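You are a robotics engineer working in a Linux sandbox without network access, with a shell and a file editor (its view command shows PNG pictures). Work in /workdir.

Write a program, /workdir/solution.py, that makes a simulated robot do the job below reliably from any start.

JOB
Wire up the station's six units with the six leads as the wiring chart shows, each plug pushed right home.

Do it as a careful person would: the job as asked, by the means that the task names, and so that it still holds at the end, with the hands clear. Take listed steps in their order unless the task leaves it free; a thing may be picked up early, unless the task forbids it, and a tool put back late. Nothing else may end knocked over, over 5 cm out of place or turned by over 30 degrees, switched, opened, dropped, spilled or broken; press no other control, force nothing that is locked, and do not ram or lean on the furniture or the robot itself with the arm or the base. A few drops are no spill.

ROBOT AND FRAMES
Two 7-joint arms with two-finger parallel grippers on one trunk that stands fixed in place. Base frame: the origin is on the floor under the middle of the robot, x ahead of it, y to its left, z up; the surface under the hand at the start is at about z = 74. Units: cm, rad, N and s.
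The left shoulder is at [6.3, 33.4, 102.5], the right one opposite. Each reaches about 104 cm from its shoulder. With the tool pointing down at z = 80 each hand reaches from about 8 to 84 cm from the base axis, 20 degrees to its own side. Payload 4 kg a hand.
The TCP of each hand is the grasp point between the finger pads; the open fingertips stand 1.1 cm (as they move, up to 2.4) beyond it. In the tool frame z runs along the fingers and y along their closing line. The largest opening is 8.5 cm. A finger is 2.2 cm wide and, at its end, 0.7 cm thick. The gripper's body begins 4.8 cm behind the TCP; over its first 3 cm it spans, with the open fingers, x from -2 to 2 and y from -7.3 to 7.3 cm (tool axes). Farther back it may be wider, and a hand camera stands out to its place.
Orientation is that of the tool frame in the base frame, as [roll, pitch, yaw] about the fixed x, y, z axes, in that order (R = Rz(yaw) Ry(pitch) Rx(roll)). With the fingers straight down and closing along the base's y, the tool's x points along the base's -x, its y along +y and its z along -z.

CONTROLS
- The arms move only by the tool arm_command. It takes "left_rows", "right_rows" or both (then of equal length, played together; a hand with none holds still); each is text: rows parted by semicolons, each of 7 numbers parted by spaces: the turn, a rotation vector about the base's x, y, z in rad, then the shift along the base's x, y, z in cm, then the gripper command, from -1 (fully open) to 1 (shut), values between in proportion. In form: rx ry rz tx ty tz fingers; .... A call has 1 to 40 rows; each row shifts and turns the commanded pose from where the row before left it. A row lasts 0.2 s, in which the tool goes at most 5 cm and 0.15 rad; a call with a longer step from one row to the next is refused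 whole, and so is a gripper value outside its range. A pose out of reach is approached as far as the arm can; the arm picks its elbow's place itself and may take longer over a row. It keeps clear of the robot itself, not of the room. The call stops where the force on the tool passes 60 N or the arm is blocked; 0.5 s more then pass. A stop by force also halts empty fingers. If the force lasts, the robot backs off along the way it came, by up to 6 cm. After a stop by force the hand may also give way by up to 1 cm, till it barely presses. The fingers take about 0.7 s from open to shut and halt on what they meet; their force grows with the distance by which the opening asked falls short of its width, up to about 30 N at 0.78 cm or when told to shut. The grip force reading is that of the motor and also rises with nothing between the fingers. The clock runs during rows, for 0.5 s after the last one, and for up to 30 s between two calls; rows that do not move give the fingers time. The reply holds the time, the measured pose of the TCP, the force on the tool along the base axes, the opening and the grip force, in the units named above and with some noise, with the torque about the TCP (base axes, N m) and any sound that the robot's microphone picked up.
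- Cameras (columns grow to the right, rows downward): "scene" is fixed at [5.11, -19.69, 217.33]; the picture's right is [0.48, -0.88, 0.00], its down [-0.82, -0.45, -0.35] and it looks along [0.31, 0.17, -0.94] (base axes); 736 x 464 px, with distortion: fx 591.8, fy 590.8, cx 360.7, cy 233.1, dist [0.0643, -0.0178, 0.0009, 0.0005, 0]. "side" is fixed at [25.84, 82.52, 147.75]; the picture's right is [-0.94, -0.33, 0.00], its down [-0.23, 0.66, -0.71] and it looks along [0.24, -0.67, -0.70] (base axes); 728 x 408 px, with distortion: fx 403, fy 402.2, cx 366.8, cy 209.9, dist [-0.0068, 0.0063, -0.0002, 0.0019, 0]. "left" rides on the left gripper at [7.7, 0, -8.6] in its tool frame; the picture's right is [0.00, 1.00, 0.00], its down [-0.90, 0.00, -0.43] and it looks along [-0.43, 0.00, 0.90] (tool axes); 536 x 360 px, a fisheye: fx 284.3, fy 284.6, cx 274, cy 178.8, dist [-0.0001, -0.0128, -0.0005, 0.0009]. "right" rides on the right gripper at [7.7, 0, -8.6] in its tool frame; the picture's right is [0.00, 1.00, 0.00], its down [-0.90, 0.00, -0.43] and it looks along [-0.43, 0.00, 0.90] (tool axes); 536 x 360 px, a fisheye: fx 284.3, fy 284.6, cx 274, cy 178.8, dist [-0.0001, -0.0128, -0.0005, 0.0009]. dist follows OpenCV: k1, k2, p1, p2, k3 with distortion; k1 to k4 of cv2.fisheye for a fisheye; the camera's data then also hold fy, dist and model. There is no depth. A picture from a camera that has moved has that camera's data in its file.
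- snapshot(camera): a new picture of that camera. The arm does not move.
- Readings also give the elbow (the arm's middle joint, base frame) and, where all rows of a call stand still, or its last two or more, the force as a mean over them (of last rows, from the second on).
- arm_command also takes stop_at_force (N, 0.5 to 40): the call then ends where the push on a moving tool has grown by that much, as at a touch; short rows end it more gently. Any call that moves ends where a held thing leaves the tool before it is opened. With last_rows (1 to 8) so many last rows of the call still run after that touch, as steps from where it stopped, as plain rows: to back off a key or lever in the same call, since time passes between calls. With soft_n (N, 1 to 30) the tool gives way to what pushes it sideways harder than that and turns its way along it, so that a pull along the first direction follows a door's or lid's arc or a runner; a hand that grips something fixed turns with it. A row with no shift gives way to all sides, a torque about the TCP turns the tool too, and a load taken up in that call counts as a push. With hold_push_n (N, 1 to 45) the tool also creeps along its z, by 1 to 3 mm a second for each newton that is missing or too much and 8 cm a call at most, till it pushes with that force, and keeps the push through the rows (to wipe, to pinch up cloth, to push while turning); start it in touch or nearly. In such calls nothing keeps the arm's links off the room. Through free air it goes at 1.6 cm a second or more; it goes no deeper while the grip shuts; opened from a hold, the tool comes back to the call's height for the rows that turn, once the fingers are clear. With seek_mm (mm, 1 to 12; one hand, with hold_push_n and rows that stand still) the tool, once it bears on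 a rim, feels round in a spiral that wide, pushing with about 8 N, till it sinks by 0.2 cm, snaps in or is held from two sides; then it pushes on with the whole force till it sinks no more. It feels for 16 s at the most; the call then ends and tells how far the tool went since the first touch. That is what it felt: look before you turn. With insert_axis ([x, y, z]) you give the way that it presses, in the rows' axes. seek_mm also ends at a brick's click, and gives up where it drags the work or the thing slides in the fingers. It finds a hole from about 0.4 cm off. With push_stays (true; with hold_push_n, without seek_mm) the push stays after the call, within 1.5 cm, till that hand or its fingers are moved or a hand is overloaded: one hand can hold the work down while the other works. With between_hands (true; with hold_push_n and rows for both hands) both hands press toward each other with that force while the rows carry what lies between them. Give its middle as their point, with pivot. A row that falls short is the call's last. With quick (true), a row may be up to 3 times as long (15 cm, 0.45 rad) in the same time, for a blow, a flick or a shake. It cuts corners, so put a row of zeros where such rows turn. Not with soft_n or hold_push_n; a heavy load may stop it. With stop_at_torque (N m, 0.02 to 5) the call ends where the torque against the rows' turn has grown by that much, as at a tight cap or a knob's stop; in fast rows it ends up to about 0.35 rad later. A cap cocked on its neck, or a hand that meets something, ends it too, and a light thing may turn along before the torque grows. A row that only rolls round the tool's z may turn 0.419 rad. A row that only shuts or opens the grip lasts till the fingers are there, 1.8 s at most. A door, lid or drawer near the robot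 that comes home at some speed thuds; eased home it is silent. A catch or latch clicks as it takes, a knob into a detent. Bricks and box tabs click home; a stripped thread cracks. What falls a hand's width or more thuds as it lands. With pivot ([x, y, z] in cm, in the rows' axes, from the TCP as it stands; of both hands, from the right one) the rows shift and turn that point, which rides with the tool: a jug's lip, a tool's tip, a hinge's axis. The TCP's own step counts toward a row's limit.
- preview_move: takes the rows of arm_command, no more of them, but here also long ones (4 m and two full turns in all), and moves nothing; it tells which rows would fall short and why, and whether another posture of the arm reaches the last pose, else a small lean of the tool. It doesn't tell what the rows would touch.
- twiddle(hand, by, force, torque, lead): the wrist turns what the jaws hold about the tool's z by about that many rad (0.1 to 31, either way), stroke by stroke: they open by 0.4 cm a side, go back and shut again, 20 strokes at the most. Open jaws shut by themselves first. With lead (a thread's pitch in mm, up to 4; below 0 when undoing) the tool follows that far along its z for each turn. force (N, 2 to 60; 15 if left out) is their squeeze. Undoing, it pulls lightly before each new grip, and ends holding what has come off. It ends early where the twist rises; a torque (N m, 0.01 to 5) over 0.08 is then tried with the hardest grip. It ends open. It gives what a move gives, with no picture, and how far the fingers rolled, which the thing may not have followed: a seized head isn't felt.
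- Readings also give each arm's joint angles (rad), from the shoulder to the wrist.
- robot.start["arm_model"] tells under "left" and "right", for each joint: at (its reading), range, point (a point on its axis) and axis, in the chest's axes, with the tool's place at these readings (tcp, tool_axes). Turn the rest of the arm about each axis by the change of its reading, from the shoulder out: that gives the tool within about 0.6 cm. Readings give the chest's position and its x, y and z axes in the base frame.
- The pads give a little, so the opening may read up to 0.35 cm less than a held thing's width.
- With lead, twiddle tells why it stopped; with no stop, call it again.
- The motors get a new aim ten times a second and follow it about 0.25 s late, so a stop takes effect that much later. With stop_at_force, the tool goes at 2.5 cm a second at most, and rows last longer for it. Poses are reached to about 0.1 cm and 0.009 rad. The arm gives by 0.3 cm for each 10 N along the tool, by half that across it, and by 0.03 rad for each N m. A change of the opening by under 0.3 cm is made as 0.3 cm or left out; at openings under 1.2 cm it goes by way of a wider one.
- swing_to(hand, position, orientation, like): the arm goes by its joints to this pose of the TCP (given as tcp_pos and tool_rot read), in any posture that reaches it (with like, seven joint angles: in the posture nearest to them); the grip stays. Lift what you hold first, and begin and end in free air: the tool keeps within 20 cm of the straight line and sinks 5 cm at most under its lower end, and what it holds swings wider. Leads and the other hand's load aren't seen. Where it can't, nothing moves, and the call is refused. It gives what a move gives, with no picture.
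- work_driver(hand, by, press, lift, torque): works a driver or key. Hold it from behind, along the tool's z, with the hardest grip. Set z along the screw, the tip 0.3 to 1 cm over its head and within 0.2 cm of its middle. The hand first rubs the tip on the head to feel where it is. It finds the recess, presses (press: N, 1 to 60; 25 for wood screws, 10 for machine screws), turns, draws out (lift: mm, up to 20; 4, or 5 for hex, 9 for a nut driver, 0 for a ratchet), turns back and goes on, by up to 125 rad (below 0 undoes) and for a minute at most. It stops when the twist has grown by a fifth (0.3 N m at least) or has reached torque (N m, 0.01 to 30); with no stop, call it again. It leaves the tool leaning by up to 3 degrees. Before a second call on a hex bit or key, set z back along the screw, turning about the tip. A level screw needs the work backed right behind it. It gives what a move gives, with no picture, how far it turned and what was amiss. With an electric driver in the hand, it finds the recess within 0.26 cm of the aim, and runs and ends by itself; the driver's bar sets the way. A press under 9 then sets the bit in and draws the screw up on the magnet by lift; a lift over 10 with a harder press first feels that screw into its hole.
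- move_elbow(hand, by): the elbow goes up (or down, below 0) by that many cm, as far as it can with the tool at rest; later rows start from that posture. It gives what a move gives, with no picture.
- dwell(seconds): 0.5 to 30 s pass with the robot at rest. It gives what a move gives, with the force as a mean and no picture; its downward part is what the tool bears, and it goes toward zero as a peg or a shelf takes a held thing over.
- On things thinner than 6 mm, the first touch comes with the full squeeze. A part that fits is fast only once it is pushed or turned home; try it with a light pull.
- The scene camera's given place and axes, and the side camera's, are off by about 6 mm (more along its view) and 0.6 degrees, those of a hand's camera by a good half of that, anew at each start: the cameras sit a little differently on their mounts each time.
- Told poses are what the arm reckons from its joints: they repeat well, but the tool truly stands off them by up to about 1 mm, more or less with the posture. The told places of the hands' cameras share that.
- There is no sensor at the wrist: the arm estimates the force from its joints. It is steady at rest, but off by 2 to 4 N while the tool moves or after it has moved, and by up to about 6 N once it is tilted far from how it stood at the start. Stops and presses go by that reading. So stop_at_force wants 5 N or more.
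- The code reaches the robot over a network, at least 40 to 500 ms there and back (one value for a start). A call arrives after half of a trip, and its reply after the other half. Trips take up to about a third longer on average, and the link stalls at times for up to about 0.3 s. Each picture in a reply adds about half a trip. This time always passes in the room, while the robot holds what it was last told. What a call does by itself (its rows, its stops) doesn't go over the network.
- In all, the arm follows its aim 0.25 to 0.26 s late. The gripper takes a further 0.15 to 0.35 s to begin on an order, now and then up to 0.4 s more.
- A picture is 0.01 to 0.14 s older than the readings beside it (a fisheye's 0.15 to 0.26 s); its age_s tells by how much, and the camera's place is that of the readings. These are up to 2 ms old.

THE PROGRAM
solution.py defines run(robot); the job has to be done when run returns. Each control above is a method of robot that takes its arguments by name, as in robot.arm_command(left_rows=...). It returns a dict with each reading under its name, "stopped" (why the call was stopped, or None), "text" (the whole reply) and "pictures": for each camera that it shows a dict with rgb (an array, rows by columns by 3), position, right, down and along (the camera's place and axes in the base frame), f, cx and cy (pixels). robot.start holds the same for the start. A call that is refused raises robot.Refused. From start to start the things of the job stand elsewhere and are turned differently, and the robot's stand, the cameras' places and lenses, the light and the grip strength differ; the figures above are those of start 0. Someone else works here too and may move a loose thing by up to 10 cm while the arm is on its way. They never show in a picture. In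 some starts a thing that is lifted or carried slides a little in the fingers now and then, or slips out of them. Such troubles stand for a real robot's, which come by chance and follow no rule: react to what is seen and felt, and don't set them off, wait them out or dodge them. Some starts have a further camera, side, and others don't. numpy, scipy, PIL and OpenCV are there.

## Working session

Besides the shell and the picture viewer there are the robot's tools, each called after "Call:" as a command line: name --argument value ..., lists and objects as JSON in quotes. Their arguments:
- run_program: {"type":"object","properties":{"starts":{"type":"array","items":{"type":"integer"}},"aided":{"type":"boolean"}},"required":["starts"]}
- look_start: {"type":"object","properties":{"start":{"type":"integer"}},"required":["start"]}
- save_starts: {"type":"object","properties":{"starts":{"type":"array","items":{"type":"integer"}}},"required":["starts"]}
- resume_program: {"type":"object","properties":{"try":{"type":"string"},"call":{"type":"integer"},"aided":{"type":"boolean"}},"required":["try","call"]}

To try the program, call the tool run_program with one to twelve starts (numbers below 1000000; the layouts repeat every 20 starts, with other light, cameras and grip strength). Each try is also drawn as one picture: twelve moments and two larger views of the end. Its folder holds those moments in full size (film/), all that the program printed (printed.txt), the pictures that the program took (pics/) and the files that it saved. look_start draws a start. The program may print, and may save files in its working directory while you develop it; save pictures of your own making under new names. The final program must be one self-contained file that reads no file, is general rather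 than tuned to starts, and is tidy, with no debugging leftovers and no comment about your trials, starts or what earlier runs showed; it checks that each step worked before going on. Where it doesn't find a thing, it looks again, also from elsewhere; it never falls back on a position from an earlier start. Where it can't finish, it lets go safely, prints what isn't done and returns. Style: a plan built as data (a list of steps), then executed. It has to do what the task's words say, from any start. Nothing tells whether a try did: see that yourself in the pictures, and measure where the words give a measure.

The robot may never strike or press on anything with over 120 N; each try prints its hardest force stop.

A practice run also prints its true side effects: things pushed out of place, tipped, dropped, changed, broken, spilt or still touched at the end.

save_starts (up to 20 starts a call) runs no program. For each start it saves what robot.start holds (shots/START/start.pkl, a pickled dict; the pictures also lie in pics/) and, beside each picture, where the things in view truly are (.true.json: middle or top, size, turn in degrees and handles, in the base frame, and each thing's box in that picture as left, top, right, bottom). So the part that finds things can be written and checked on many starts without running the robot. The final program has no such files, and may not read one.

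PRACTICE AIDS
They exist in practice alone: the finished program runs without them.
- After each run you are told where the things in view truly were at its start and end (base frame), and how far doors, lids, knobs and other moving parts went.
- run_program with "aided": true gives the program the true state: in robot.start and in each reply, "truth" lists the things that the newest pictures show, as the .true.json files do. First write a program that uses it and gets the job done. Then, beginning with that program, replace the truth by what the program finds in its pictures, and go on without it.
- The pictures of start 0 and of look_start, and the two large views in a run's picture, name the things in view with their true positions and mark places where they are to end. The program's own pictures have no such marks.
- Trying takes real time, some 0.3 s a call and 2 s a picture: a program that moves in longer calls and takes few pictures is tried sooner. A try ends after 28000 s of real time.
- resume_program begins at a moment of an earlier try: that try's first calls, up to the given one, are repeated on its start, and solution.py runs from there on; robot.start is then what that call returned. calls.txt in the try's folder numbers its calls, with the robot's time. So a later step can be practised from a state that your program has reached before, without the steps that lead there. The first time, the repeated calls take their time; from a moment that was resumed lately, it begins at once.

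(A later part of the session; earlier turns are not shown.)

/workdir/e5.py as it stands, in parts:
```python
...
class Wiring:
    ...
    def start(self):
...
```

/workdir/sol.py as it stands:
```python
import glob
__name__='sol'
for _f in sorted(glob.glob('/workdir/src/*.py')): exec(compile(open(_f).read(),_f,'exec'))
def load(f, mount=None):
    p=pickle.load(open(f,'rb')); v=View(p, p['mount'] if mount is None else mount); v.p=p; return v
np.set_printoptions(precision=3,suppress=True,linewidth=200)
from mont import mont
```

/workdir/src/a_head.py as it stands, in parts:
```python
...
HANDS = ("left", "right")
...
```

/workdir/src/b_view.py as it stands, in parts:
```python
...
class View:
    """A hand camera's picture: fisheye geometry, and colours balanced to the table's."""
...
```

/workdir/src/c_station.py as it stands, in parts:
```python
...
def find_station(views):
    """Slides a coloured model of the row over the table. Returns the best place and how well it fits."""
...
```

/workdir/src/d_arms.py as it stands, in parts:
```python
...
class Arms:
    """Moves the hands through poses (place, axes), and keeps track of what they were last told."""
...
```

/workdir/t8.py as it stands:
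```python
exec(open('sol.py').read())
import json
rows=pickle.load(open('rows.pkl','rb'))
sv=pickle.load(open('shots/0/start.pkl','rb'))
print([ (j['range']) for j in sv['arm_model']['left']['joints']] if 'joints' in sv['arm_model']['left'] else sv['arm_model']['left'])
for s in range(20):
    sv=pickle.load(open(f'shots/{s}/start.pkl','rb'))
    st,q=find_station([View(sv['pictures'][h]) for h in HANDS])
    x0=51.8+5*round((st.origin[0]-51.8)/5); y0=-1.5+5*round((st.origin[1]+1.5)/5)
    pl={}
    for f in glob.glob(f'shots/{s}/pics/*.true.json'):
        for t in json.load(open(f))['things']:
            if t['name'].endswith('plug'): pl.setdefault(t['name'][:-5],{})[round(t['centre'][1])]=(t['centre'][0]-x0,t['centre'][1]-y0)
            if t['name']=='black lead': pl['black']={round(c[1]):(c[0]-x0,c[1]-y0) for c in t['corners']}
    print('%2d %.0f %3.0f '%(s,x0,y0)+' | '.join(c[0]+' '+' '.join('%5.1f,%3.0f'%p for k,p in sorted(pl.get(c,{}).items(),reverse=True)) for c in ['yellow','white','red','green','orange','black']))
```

View /workdir/v/a.png

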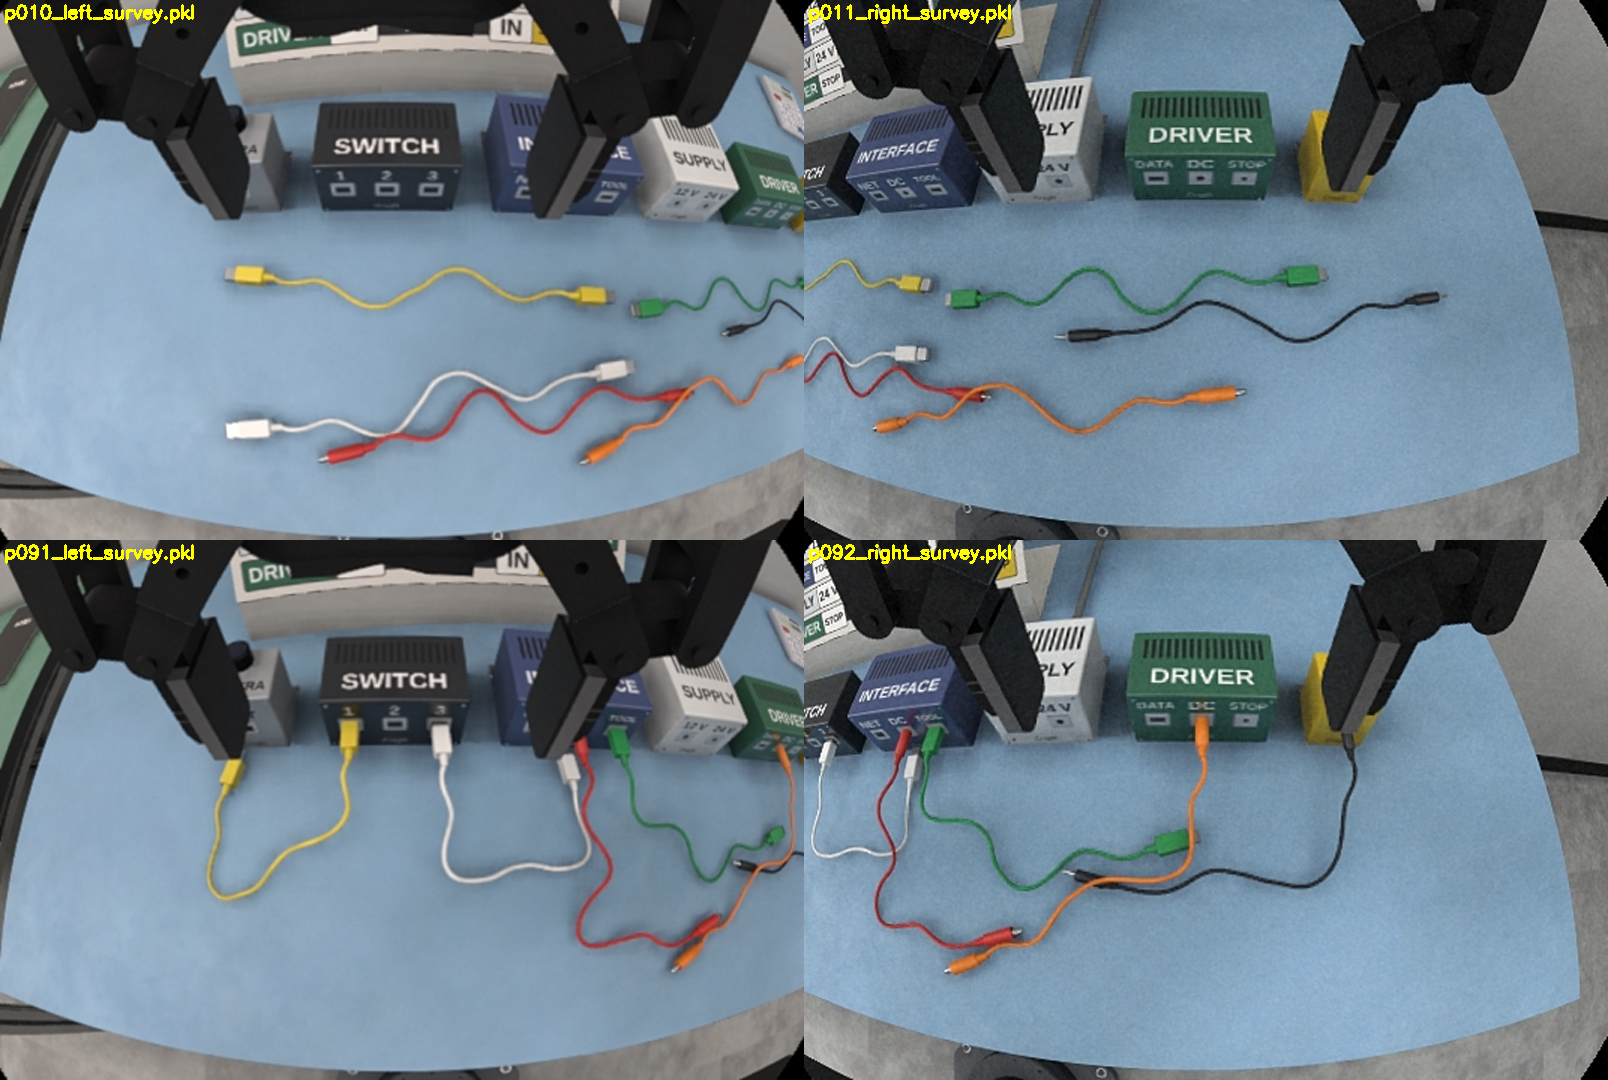

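View /workdir/v/b.png

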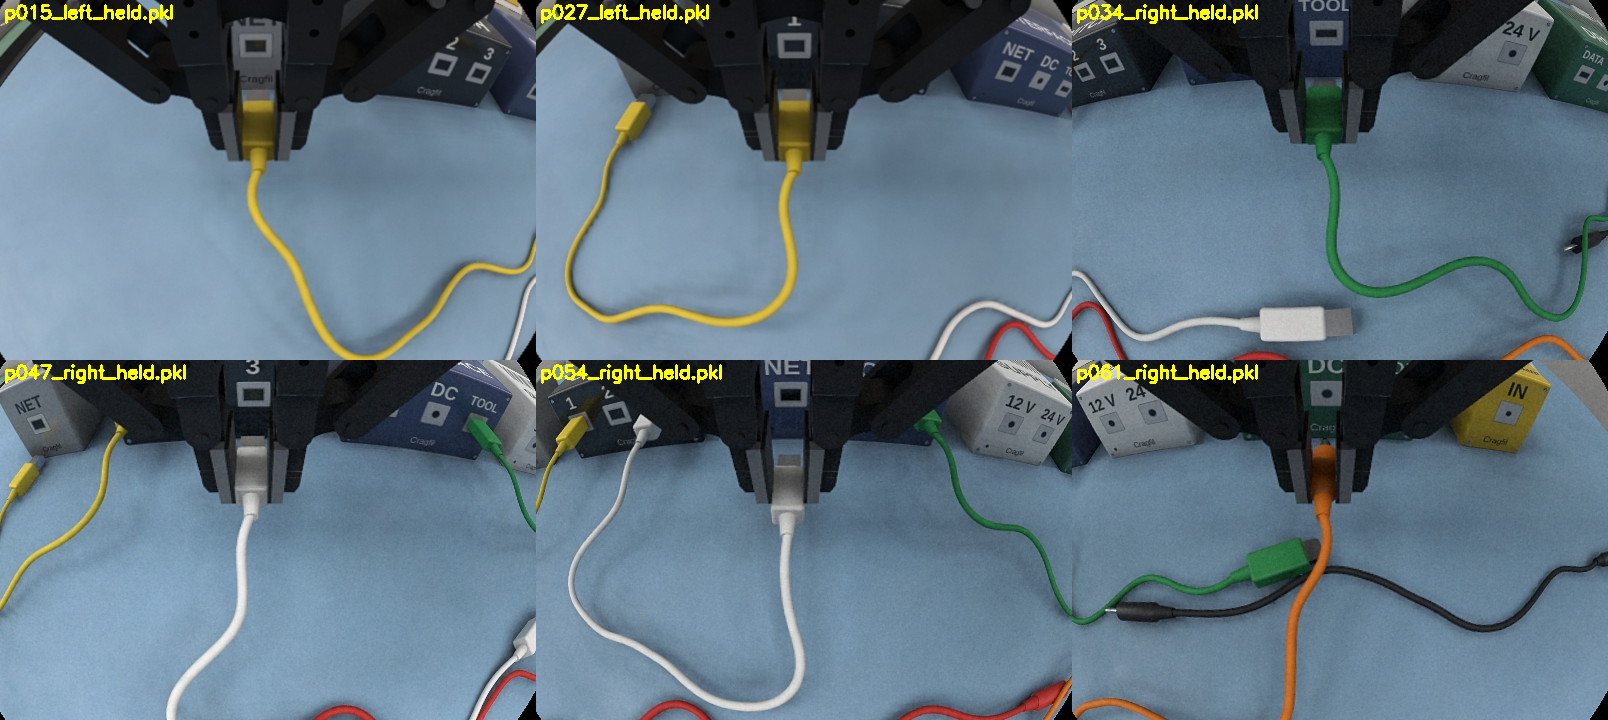

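```bash
cd /workdir && grep -h -A1 "seek_mm" runs/006_start{2,9}/trace.txt | grep -v "^--" | sed -e 's/ J \[[^]]*\]//' -e 's/ T \[[^]]*\]//' | cut -c1-520 | head -24; grep -h "commanded" runs/00*/trace.txt | sed -e 's/.* J \[[^]]*\]//' -e 's/[0-9.]\+/N/g' | sort | uniq -c | sort -rn | head -20
```

```text
t=128.8 right n=2 d=[0.0, 0.0, 0.0, 0.0, 0.0, 0.0] o=0.00 {'hold_push_n': 25, 'seek_mm': 5, 'insert_axis': [1.0, 0.0, 0.0], 'pivot': [3.01, 0.0, -2.09]} -> [54.67, -22.51, 80.31] [-3.14, 0.063, -3.133] F [-0.6, -0.4, -2.2] w 1.68 gf 26.4 ['the right tool went since the first touch: [0.74, -0.05, 0.08]', 'heard: snap', 'stopped in row 2 (right hand): it sank and bears again, or is held from two sides; the commanded pose is now the measured one']
  in 1 (array([-0.01, -0.07,  0.13]), np.float64(-0.037))
t=165.1 right n=2 d=[0.0, 0.0, 0.0, 0.0, 0.0, 0.0] o=0.00 {'hold_push_n': 25, 'seek_mm': 5, 'insert_axis': [1.0, 0.0, 0.0]} -> [54.59, 0.69, 80.56] [3.141, -0.063, -3.134] F [-1.6, -1.0, 1.0] w 1.68 gf 25.7 ['the right tool went since the first touch: [0.67, -0.03, 0.42]', 'stopped in row 2 (right hand): it sank and bears again, or is held from two sides; the commanded pose is now the measured one']
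  in 2 (array([-0.39, -0.06,  0.14]), np.float64(-0.163))
t=292.3 right n=2 d=[0.0, 0.0, 0.0, 0.0, 0.0, 0.0] o=0.00 {'hold_push_n': 25, 'seek_mm': 5, 'insert_axis': [1.0, 0.0, 0.0], 'pivot': [3.06, 0.0, -2.05]} -> [54.67, -26.51, 80.03] [3.141, 0.068, 3.14] F [-0.8, -0.1, 0.0] w 1.19 gf 25.5 ['the right tool went since the first touch: [0.81, -0.04, -0.01]', 'heard: snap', 'stopped in row 2 (right hand): it sank and bears again, or is held from two sides; the commanded pose is now the measured one']
  in 1 (array([ 0.05, -0.09, -0.1 ]), np.float64(-0.032))
t=325.7 right n=2 d=[0.0, 0.0, 0.0, 0.0, 0.0, 0.0] o=0.00 {'hold_push_n': 25, 'seek_mm': 5, 'insert_axis': [1.0, 0.0, 0.0]} -> [54.95, -13.33, 80.09] [-3.135, -0.009, -3.131] F [-1.0, -0.7, -2.5] w 1.19 gf 25.7 ['the right tool went since the first touch: [0.99, 0.0, 0.1]', 'heard: snap', 'stopped in row 2 (right hand): it sank and bears again, or is held from two sides; the commanded pose is now the measured one']
  in 2 (array([ 0.15, -0.09, -0.2 ]), np.float64(-0.109))
t=397.6 left n=2 d=[0.0, 0.0, 0.0, 0.0, 0.0, 0.0] o=0.00 {'hold_push_n': 25, 'seek_mm': 5, 'insert_axis': [1.0, 0.0, 0.0], 'pivot': [3.06, 0.0, -2.05]} -> [54.75, 4.97, 80.28] [3.126, 0.08, 3.14] F [-1.1, -1.7, -2.4] w 1.19 gf 26.3 ['the left tool went since the first touch: [0.87, -0.05, 0.01]', 'heard: snap', 'stopped in row 2 (left hand): it sank and bears again, or is held from two sides; the commanded pose is now the measured one']
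  in 1 (array([ 0.15, -0.06,  0.18]), np.float64(-0.02))
t=106.8 left n=2 d=[0.0, 0.0, 0.0, 0.0, 0.0, 0.0] o=0.00 {'hold_push_n': 25, 'seek_mm': 5, 'insert_axis': [1.0, -0.0009, 0.0], 'pivot': [3.19, -0.0, -1.94]} -> [64.77, 11.51, 80.13] [3.138, 0.073, 3.137] F [-3.0, 0.1, 0.2] w 1.52 gf 24.4 ['the left tool went since the first touch: [1.36, -0.25, 0.1]', 'heard: snap', 'stopped in row 2 (left hand): it sank and bears again, or is held from two sides; the commanded pose is now the measured one']
  in 1 (array([ 0.04, -0.28,  0.12]), np.float64(-0.027))
t=135.4 right n=2 d=[0.0, 0.0, 0.0, 0.0, 0.0, 0.0] o=0.00 {'hold_push_n': 25, 'seek_mm': 5, 'insert_axis': [1.0, -0.0009, 0.0]} -> [64.83, -14.27, 80.33] [-3.122, 0.005, -3.14] F [-2.5, 1.0, 1.4] w 1.67 gf 25.4 ['the right tool went since the first touch: [0.94, -0.03, 0.19]', 'heard: snap', 'stopped in row 2 (right hand): it sank and bears again, or is held from two sides; the commanded pose is now the measured one']
  in 2 (array([ 0.12, -0.14,  0.03]), np.float64(-0.095))
t=192.9 right n=2 d=[0.0, 0.0, 0.0, 0.0, 0.0, 0.0] o=0.00 {'hold_push_n': 25, 'seek_mm': 5, 'insert_axis': [1.0, -0.0009, 0.0], 'pivot': [3.19, -0.0, -1.94]} -> [64.6, -5.71, 79.84] [3.137, 0.096, -3.133] F [-1.3, 0.0, 1.4] w 1.52 gf 24.6 ['the right tool went since the first touch: [1.33, -0.39, 0.1]', 'heard: snap', 'stopped in row 2 (right hand): it sank and bears again, or is held from two sides; the commanded pose is now the measured one']
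  in 1 (array([-0.06, -0.19, -0.09]), np.float64(-0.004))
t=222.3 left n=2 d=[0.0, 0.0, 0.0, 0.0, 0.0, 0.0] o=0.00 {'hold_push_n': 25, 'seek_mm': 5, 'insert_axis': [1.0, -0.0009, 0.0]} -> [64.96, 3.5, 79.93] [3.129, 0.038, 3.138] F [-2.4, -0.1, -1.8] w 1.52 gf 25.1 ['the left tool went since the first touch: [1.1, -0.06, 0.06]', 'heard: snap', 'stopped in row 2 (left hand): it sank and bears again, or is held from two sides; the commanded pose is now the measured one']
  in 2 (array([ 0.16, -0.22, -0.11]), np.float64(-0.062))
t=292.1 right n=2 d=[0.0, 0.0, 0.0, 0.0, 0.0, 0.0] o=0.00 {'hold_push_n': 25, 'seek_mm': 5, 'insert_axis': [1.0, -0.0009, 0.0], 'pivot': [3.06, -0.0, -2.05]} -> [64.5, -23.73, 79.97] [3.131, 0.087, -3.133] F [-0.8, 1.0, 1.4] w 1.22 gf 25.0 ['the right tool went since the first touch: [0.9, -0.06, 0.02]', 'heard: snap', 'stopped in row 2 (right hand): it sank and bears again, or is held from two sides; the commanded pose is now the measured one']
  in 1 (array([ 0.02, -0.1 , -0.12]), np.float64(-0.013))
t=325.4 right n=2 d=[0.0, 0.0, 0.0, 0.0, 0.0, 0.0] o=0.00 {'hold_push_n': 25, 'seek_mm': 5, 'insert_axis': [1.0, -0.0009, 0.0]} -> [65.27, -9.98, 80.1] [-3.135, -0.07, -3.142] F [-1.4, -1.0, 1.7] w 1.22 gf 25.0 ['the right tool went since the first touch: [1.52, -0.42, 0.13]', 'heard: snap', 'stopped in row 2 (right hand): it sank and bears again, or is held from two sides; the commanded pose is now the measured one']
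  in 2 (array([ 0.41, -0.17, -0.29]), np.float64(-0.17))
      7  ['the right tool went since the first touch: [N, N, N]', 'heard: snap', 'stopped in row N (right hand): it sank and bears again, or is held from two sides; the commanded pose is now the measured one']
      6  ['the right tool went since the first touch: [N, -N, N]', 'heard: snap', 'stopped in row N (right hand): it sank and bears again, or is held from two sides; the commanded pose is now the measured one']
      5  ['the left tool went since the first touch: [N, -N, N]', 'heard: snap', 'stopped in row N (left hand): it sank and bears again, or is held from two sides; the commanded pose is now the measured one']
      3  ["stopped in row N (right hand): the force on the tool changed by as much as was asked; the commanded pose now lies on the row's line, as far along as t"]
      3  ["stopped in row N (left hand): the force on the tool changed by as much as was asked; the commanded pose now lies on the row's line, as far along as th"]
      2  ['the left tool went since the first touch: [N, N, N]', 'heard: snap', 'stopped in row N (left hand): it sank and bears again, or is held from two sides; the commanded pose is now the measured one']
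      1  ['the right tool went since the first touch: [N, -N, N]', 'stopped in row N (right hand): it sank and bears again, or is held from two sides; the commanded pose is now the measured one']
      1  ['the right tool went since the first touch: [N, -N, -N]', 'stopped in row N (right hand): it sank and bears again, or is held from two sides; the commanded pose is now the measured one']
      1  ['the right tool went since the first touch: [N, -N, -N]', 'heard: snap', 'stopped in row N (right hand): it sank and bears again, or is held from two sides; the commanded pose is now the measured one']
```

```bash
cd /workdir && python3 t8.py 2>&1 | head -30 | cut -c1-260; cat mont.py
```

```text
{'at': [0.65083, 0.38467, 1.15401, 1.44775, -0.35133, 1.53275, -2.65447], 'range': [[-3.05433, 3.05433], [-2.19911, 2.19911], [-3.05433, 3.05433], [0.03491, 2.53073], [-3.05433, 3.05433], [-2.04204, 2.04204], [-3.05433, 3.05433]], 'point': [[6.0, 33.0, -12.84]
 0 57  -2 y  -1.4, 47  -6.2, 15 | w  -8.9, 32  -4.9, -0 | r -18.2, 52  -5.6, 22 | g -12.8, -9  -7.4,-41 | o -18.4, -2 -15.2,-34 | b -11.4, -3 -20.7,-30
 1 67 -12 y   0.9, 47  -2.3, 14 | w -19.1, 34 -21.1,  2 | r -23.8, 44 -21.6, 12 | g  -5.2, -3  -8.8,-34 | o -25.9,  6 -16.1,-24 | b -22.3, -9 -22.6,-36
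 2 57  -2 y -11.6, 33 -10.4,  2 | w -15.7, 41 -13.2,  9 | r -21.8, 36 -24.0,  4 | g  -5.1, -2 -12.8,-33 | o -17.2, -0 -22.2,-32 | b -19.6,-15 -14.7,-42
 3 72  -2 y  -3.1, 40 -11.3,  8 | w -18.1, 34 -25.6,  2 | r -21.4, 44 -26.2, 13 | g -12.0, -5  -7.2,-36 | o  -3.1,-16  -6.2,-48 | b -24.7, -8 -21.0,-35
 4 57 -16 y  -7.2, 37  -9.3,  4 | w -21.1, 35 -16.5,  3 | r -22.7, 27 -19.7, -4 | g -10.6, -2  -8.2,-34 | o -23.8,  5 -18.7,-26 | b -13.5,-17 -10.8,-45
 5 57 -12 y  -8.8, 29 -16.3, -3 | w -24.5, 41 -19.1,  9 | r -17.1, 48 -15.7, 16 | g  -3.1, -5  -7.4,-37 | o  -7.4, -6 -17.7,-36 | b -26.9, -6 -24.7,-34
 6 52 -22 y  -6.3, 41  -3.2,  9 | w -16.8, 40 -21.5,  8 | r -21.5, 50 -21.4, 18 | g -10.0,-11  -4.6,-42 | o  -6.4, -1 -18.4,-31 | b -24.0, -7 -21.0,-35
 7 52  -2 y   5.7, 48  -5.2, 18 | w -15.3, 38 -26.9, 10 | r -23.0, 28 -12.3, -3 | g  -4.6, -2 -12.6,-33 | o  -4.1,-14 -11.9,-45 | b -25.1, -2 -22.5,-30
 8 62  -2 y -11.3, 44  -4.4, 12 | w -20.4, 37 -19.5,  4 | r -16.1, 47 -25.6, 16 | g  -5.9,  5  -6.9,-27 | o -17.7, -7 -16.4,-39 | b -23.8, -2 -21.4,-29
 9 67 -16 y  -6.4, 40  -8.6,  8 | w -20.9, 42 -14.5, 10 | r -21.6, 30 -21.1, -2 | g  -9.8, -9  -4.7,-41 | o -17.7, -5 -14.0,-37 | b -22.5,-15 -12.9,-41
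10 62 -12 y   0.6, 46  -4.7, 14 | w  -3.0, 38  -9.4,  6 | r -24.6, 36 -26.5,  4 | g  -4.5,-13  -4.1,-45 | o -20.7, -8 -21.6,-40 | b -14.4, -4 -21.8,-31
11 72 -16 y  -8.3, 42  -8.9, 10 | w  -5.1, 29 -15.1, -2 | r -22.5, 42 -26.3, 11 | g  -6.8,  1  -7.4,-30 | o -14.3, -9 -24.5,-40 | b -22.2, -5 -14.6,-32
12 67 -16 y  -3.5, 35  -7.3,  3 | w  -7.3, 28 -12.6, -4 | r -20.5, 38 -20.6,  6 | g  -3.3, -1  -7.2,-33 | o  -4.5,-10  -2.8,-42 | b -24.5, -3 -24.0,-31
13 72  -2 y  -0.9, 49  -9.5, 18 | w -15.9, 35 -12.2,  2 | r -20.3, 50 -24.8, 18 | g  -6.1, -1 -11.6,-32 | o -13.6, -8  -9.8,-39 | b -26.3, -1 -22.2,-28
14 57  -2 y -10.7, 44 -12.5, 11 | w -19.5, 40 -17.5,  8 | r -24.2, 42 -25.2, 10 | g  -7.3, -4  -4.9,-35 | o -13.3, -1 -19.8,-32 | b -26.1,-15 -18.0,-42
15 67  -2 y  -0.8, 34  -3.6,  1 | w -13.9, 36 -14.2,  4 | r -21.7, 44 -23.4, 12 | g -13.1, -4 -12.9,-36 | o -17.7,-10 -17.5,-42 | b -22.5, -5 -24.8,-32
16 62  -6 y -13.6, 41  -8.0,  9 | w -20.0, 32  -9.8,  1 | r -22.0, 43 -24.4, 11 | g  -8.3, -8  -4.2,-40 | o -14.0, -4  -8.1,-36 | b -24.2,-16 -14.0,-42
17 62  -6 y  -2.9, 45 -12.2, 14 | w  -7.2, 54  -1.8, 22 | r -21.2, 48 -23.2, 16 | g  -4.6, -6  -4.2,-38 | o -26.1,  6 -20.3,-25 | b -24.8, -7 -24.9,-35
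18 67  -2 y  -7.8, 33 -11.7,  0 | w  -7.2, 50  -4.6, 18 | r -25.0, 30 -26.3, -2 | g  -4.3,  6 -11.0,-25 | o  -4.1,-12 -13.3,-42 | b -22.5,-12 -20.7,-39
19 72  -6 y   1.8, 46  -9.8, 16 | w -18.2, 31 -17.7, -1 | r -23.8, 42 -27.1, 11 | g  -3.4,  1 -10.5,-30 | o -22.5, -7 -17.5,-38 | b -14.8, -4 -22.0,-30
import sys, cv2, numpy as np
def mont(ims, cols, scale=1.0, labels=None):
    ims=[cv2.resize(i,None,fx=scale,fy=scale,interpolation=cv2.INTER_CUBIC if scale>1 else cv2.INTER_AREA) for i in ims]
    h=max(i.shape[0] for i in ims); w=max(i.shape[1] for i in ims)
    rows=(len(ims)+cols-1)//cols
    out=np.zeros((rows*h,cols*w,3),np.uint8)
    for k,i in enumerate(ims):
        if i.ndim==2: i=cv2.cvtColor(i,cv2.COLOR_GRAY2BGR)
        r,c=divmod(k,cols); out[r*h:r*h+i.shape[0],c*w:c*w+i.shape[1]]=i
        if labels: cv2.putText(out,str(labels[k]),(c*w+4,r*h+18),0,0.6,(0,255,255),2)
    return out
if __name__=='__main__':
    out,cols,scale=sys.argv[1],int(sys.argv[2]),float(sys.argv[3])
    fs=sys.argv[4:]
    cv2.imwrite(out,mont([cv2.imread(f) for f in fs],cols,scale,[f[-28:] for f in fs]))
```

```bash
cd /workdir && cat > t11.py <<'E'
exec(open('sol.py').read())
for s in range(20):
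    st=pickle.load(open('shots/%d/start.pkl'%s,'rb'))
    t=time.time()
    S,q=find_station([View(st['pictures'][h]) for h in HANDS])
    print(s,S.origin,round(S.yaw,3),round(q,2),round(time.time()-t,1),st['left_tcp_pos'],st['right_tcp_pos'])
class R: start=st
print(Arms(R).shoulder, list(st))
E
python3 t11.py; python3 - <<'E'
import json,glob
d=json.load(open(glob.glob('/workdir/shots/7/pics/*scene*.true.json')[0]))
for t in (d if isinstance(d,list) else d['things']):
    if 'plug' not in t['name'] and 'lead' not in t['name']: print({k:v for k,v in t.items() if k!='box'})
E
sed -n 1,12p runs/006_start2/calls.txt | cut -c1-200
```

```text
0 [57.313 -1.195 74.   ] 0.004 0.59 0.3 [47.64, 37.99, 108.93] [45.06, -8.88, 103.3]
1 [ 66.844 -11.551  74.   ] -0.001 0.62 0.3 [43.92, 13.59, 109.09] [49.03, -23.45, 104.55]
2 [57.271 -1.608 74.   ] -0.005 0.58 0.3 [47.95, 25.63, 101.44] [43.83, -13.83, 106.38]
3 [72.333 -1.51  74.   ] 0.002 0.62 0.3 [51.01, 36.47, 109.56] [52.37, -14.53, 102.56]
4 [ 56.811 -16.068  74.   ] 0.006 0.59 0.3 [45.13, 8.68, 108.04] [41.42, -35.28, 108.47]
5 [ 57.267 -11.439  74.   ] -0.009 0.64 0.3 [42.39, 17.79, 109.95] [42.28, -18.02, 109.96]
6 [ 52.321 -21.129  74.   ] -0.008 0.53 0.3 [54.06, 5.64, 110.31] [45.56, -40.1, 105.16]
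7 [51.961 -1.151 74.   ] -0.0 0.61 0.3 [39.99, 22.74, 110.9] [43.36, -15.37, 107.6]
8 [61.615 -1.442 74.   ] -0.005 0.61 0.3 [44.43, 31.33, 107.21] [43.99, -13.48, 105.91]
9 [ 67.411 -16.602  74.   ] -0.003 0.64 0.3 [45.42, 7.06, 109.66] [40.11, -22.48, 110.86]
10 [ 62.052 -11.44   74.   ] -0.009 0.63 0.3 [43.3, 15.46, 108.39] [46.9, -27.46, 108.06]
11 [ 71.888 -16.631  74.   ] 0.011 0.53 0.3 [51.12, 18.42, 103.33] [51.59, -36.11, 104.49]
12 [ 67.094 -16.067  74.   ] 0.006 0.59 0.3 [44.94, 9.75, 103.55] [46.94, -27.37, 108.36]
13 [71.596 -1.574 74.   ] 0.009 0.58 0.3 [45.06, 30.33, 107.08] [45.22, -7.82, 107.49]
14 [56.911 -1.253 74.   ] -0.003 0.55 0.3 [45.36, 29.91, 106.41] [53.68, -8.25, 101.08]
15 [67.591 -1.197 74.   ] -0.005 0.57 0.3 [46.67, 27.76, 103.07] [44.83, -10.39, 108.83]
16 [61.63  -6.404 74.   ] -0.007 0.63 0.3 [41.09, 20.63, 110.79] [42.67, -17.02, 110.07]
17 [61.583 -5.761 74.   ] 0.006 0.61 0.3 [47.16, 27.05, 109.3] [44.6, -11.18, 111.31]
18 [67.204 -1.499 74.   ] 0.0 0.59 0.3 [46.85, 27.61, 101.17] [44.57, -11.28, 108.49]
19 [71.535 -6.853 74.   ] -0.008 0.57 0.3 [41.8, 19.04, 111.04] [44.37, -12.36, 110.02]
{'left': array([  6.03,  33.54, 102.48]), 'right': array([  6.06, -33.53, 102.48])} ['stopped', 'text', 't', 'left_tcp_pos', 'left_tool_rot', 'left_ft_force', 'left_ft_torque', 'left_grip_width', 'left_grasp_force', 'left_joint angles', 'left_elbow', 'right_tcp_pos', 'right_tool_rot', 'right_ft_force', 'right_ft_torque', 'right_grip_width', 'right_grasp_force', 'right_joint angles', 'right_elbow', 'chest position', 'chest axes', 'pictures', 'arm_model']
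1 12.4 s swing_to
2 25.5 s swing_to
3 27.4 s arm_command
4 27.7 s snapshot
5 28.2 s snapshot
6 30.1 s arm_command
7 30.4 s snapshot
8 30.9 s snapshot
9 32.9 s arm_command
10 33.2 s snapshot
11 33.7 s snapshot
12 37.5 s arm_command
```

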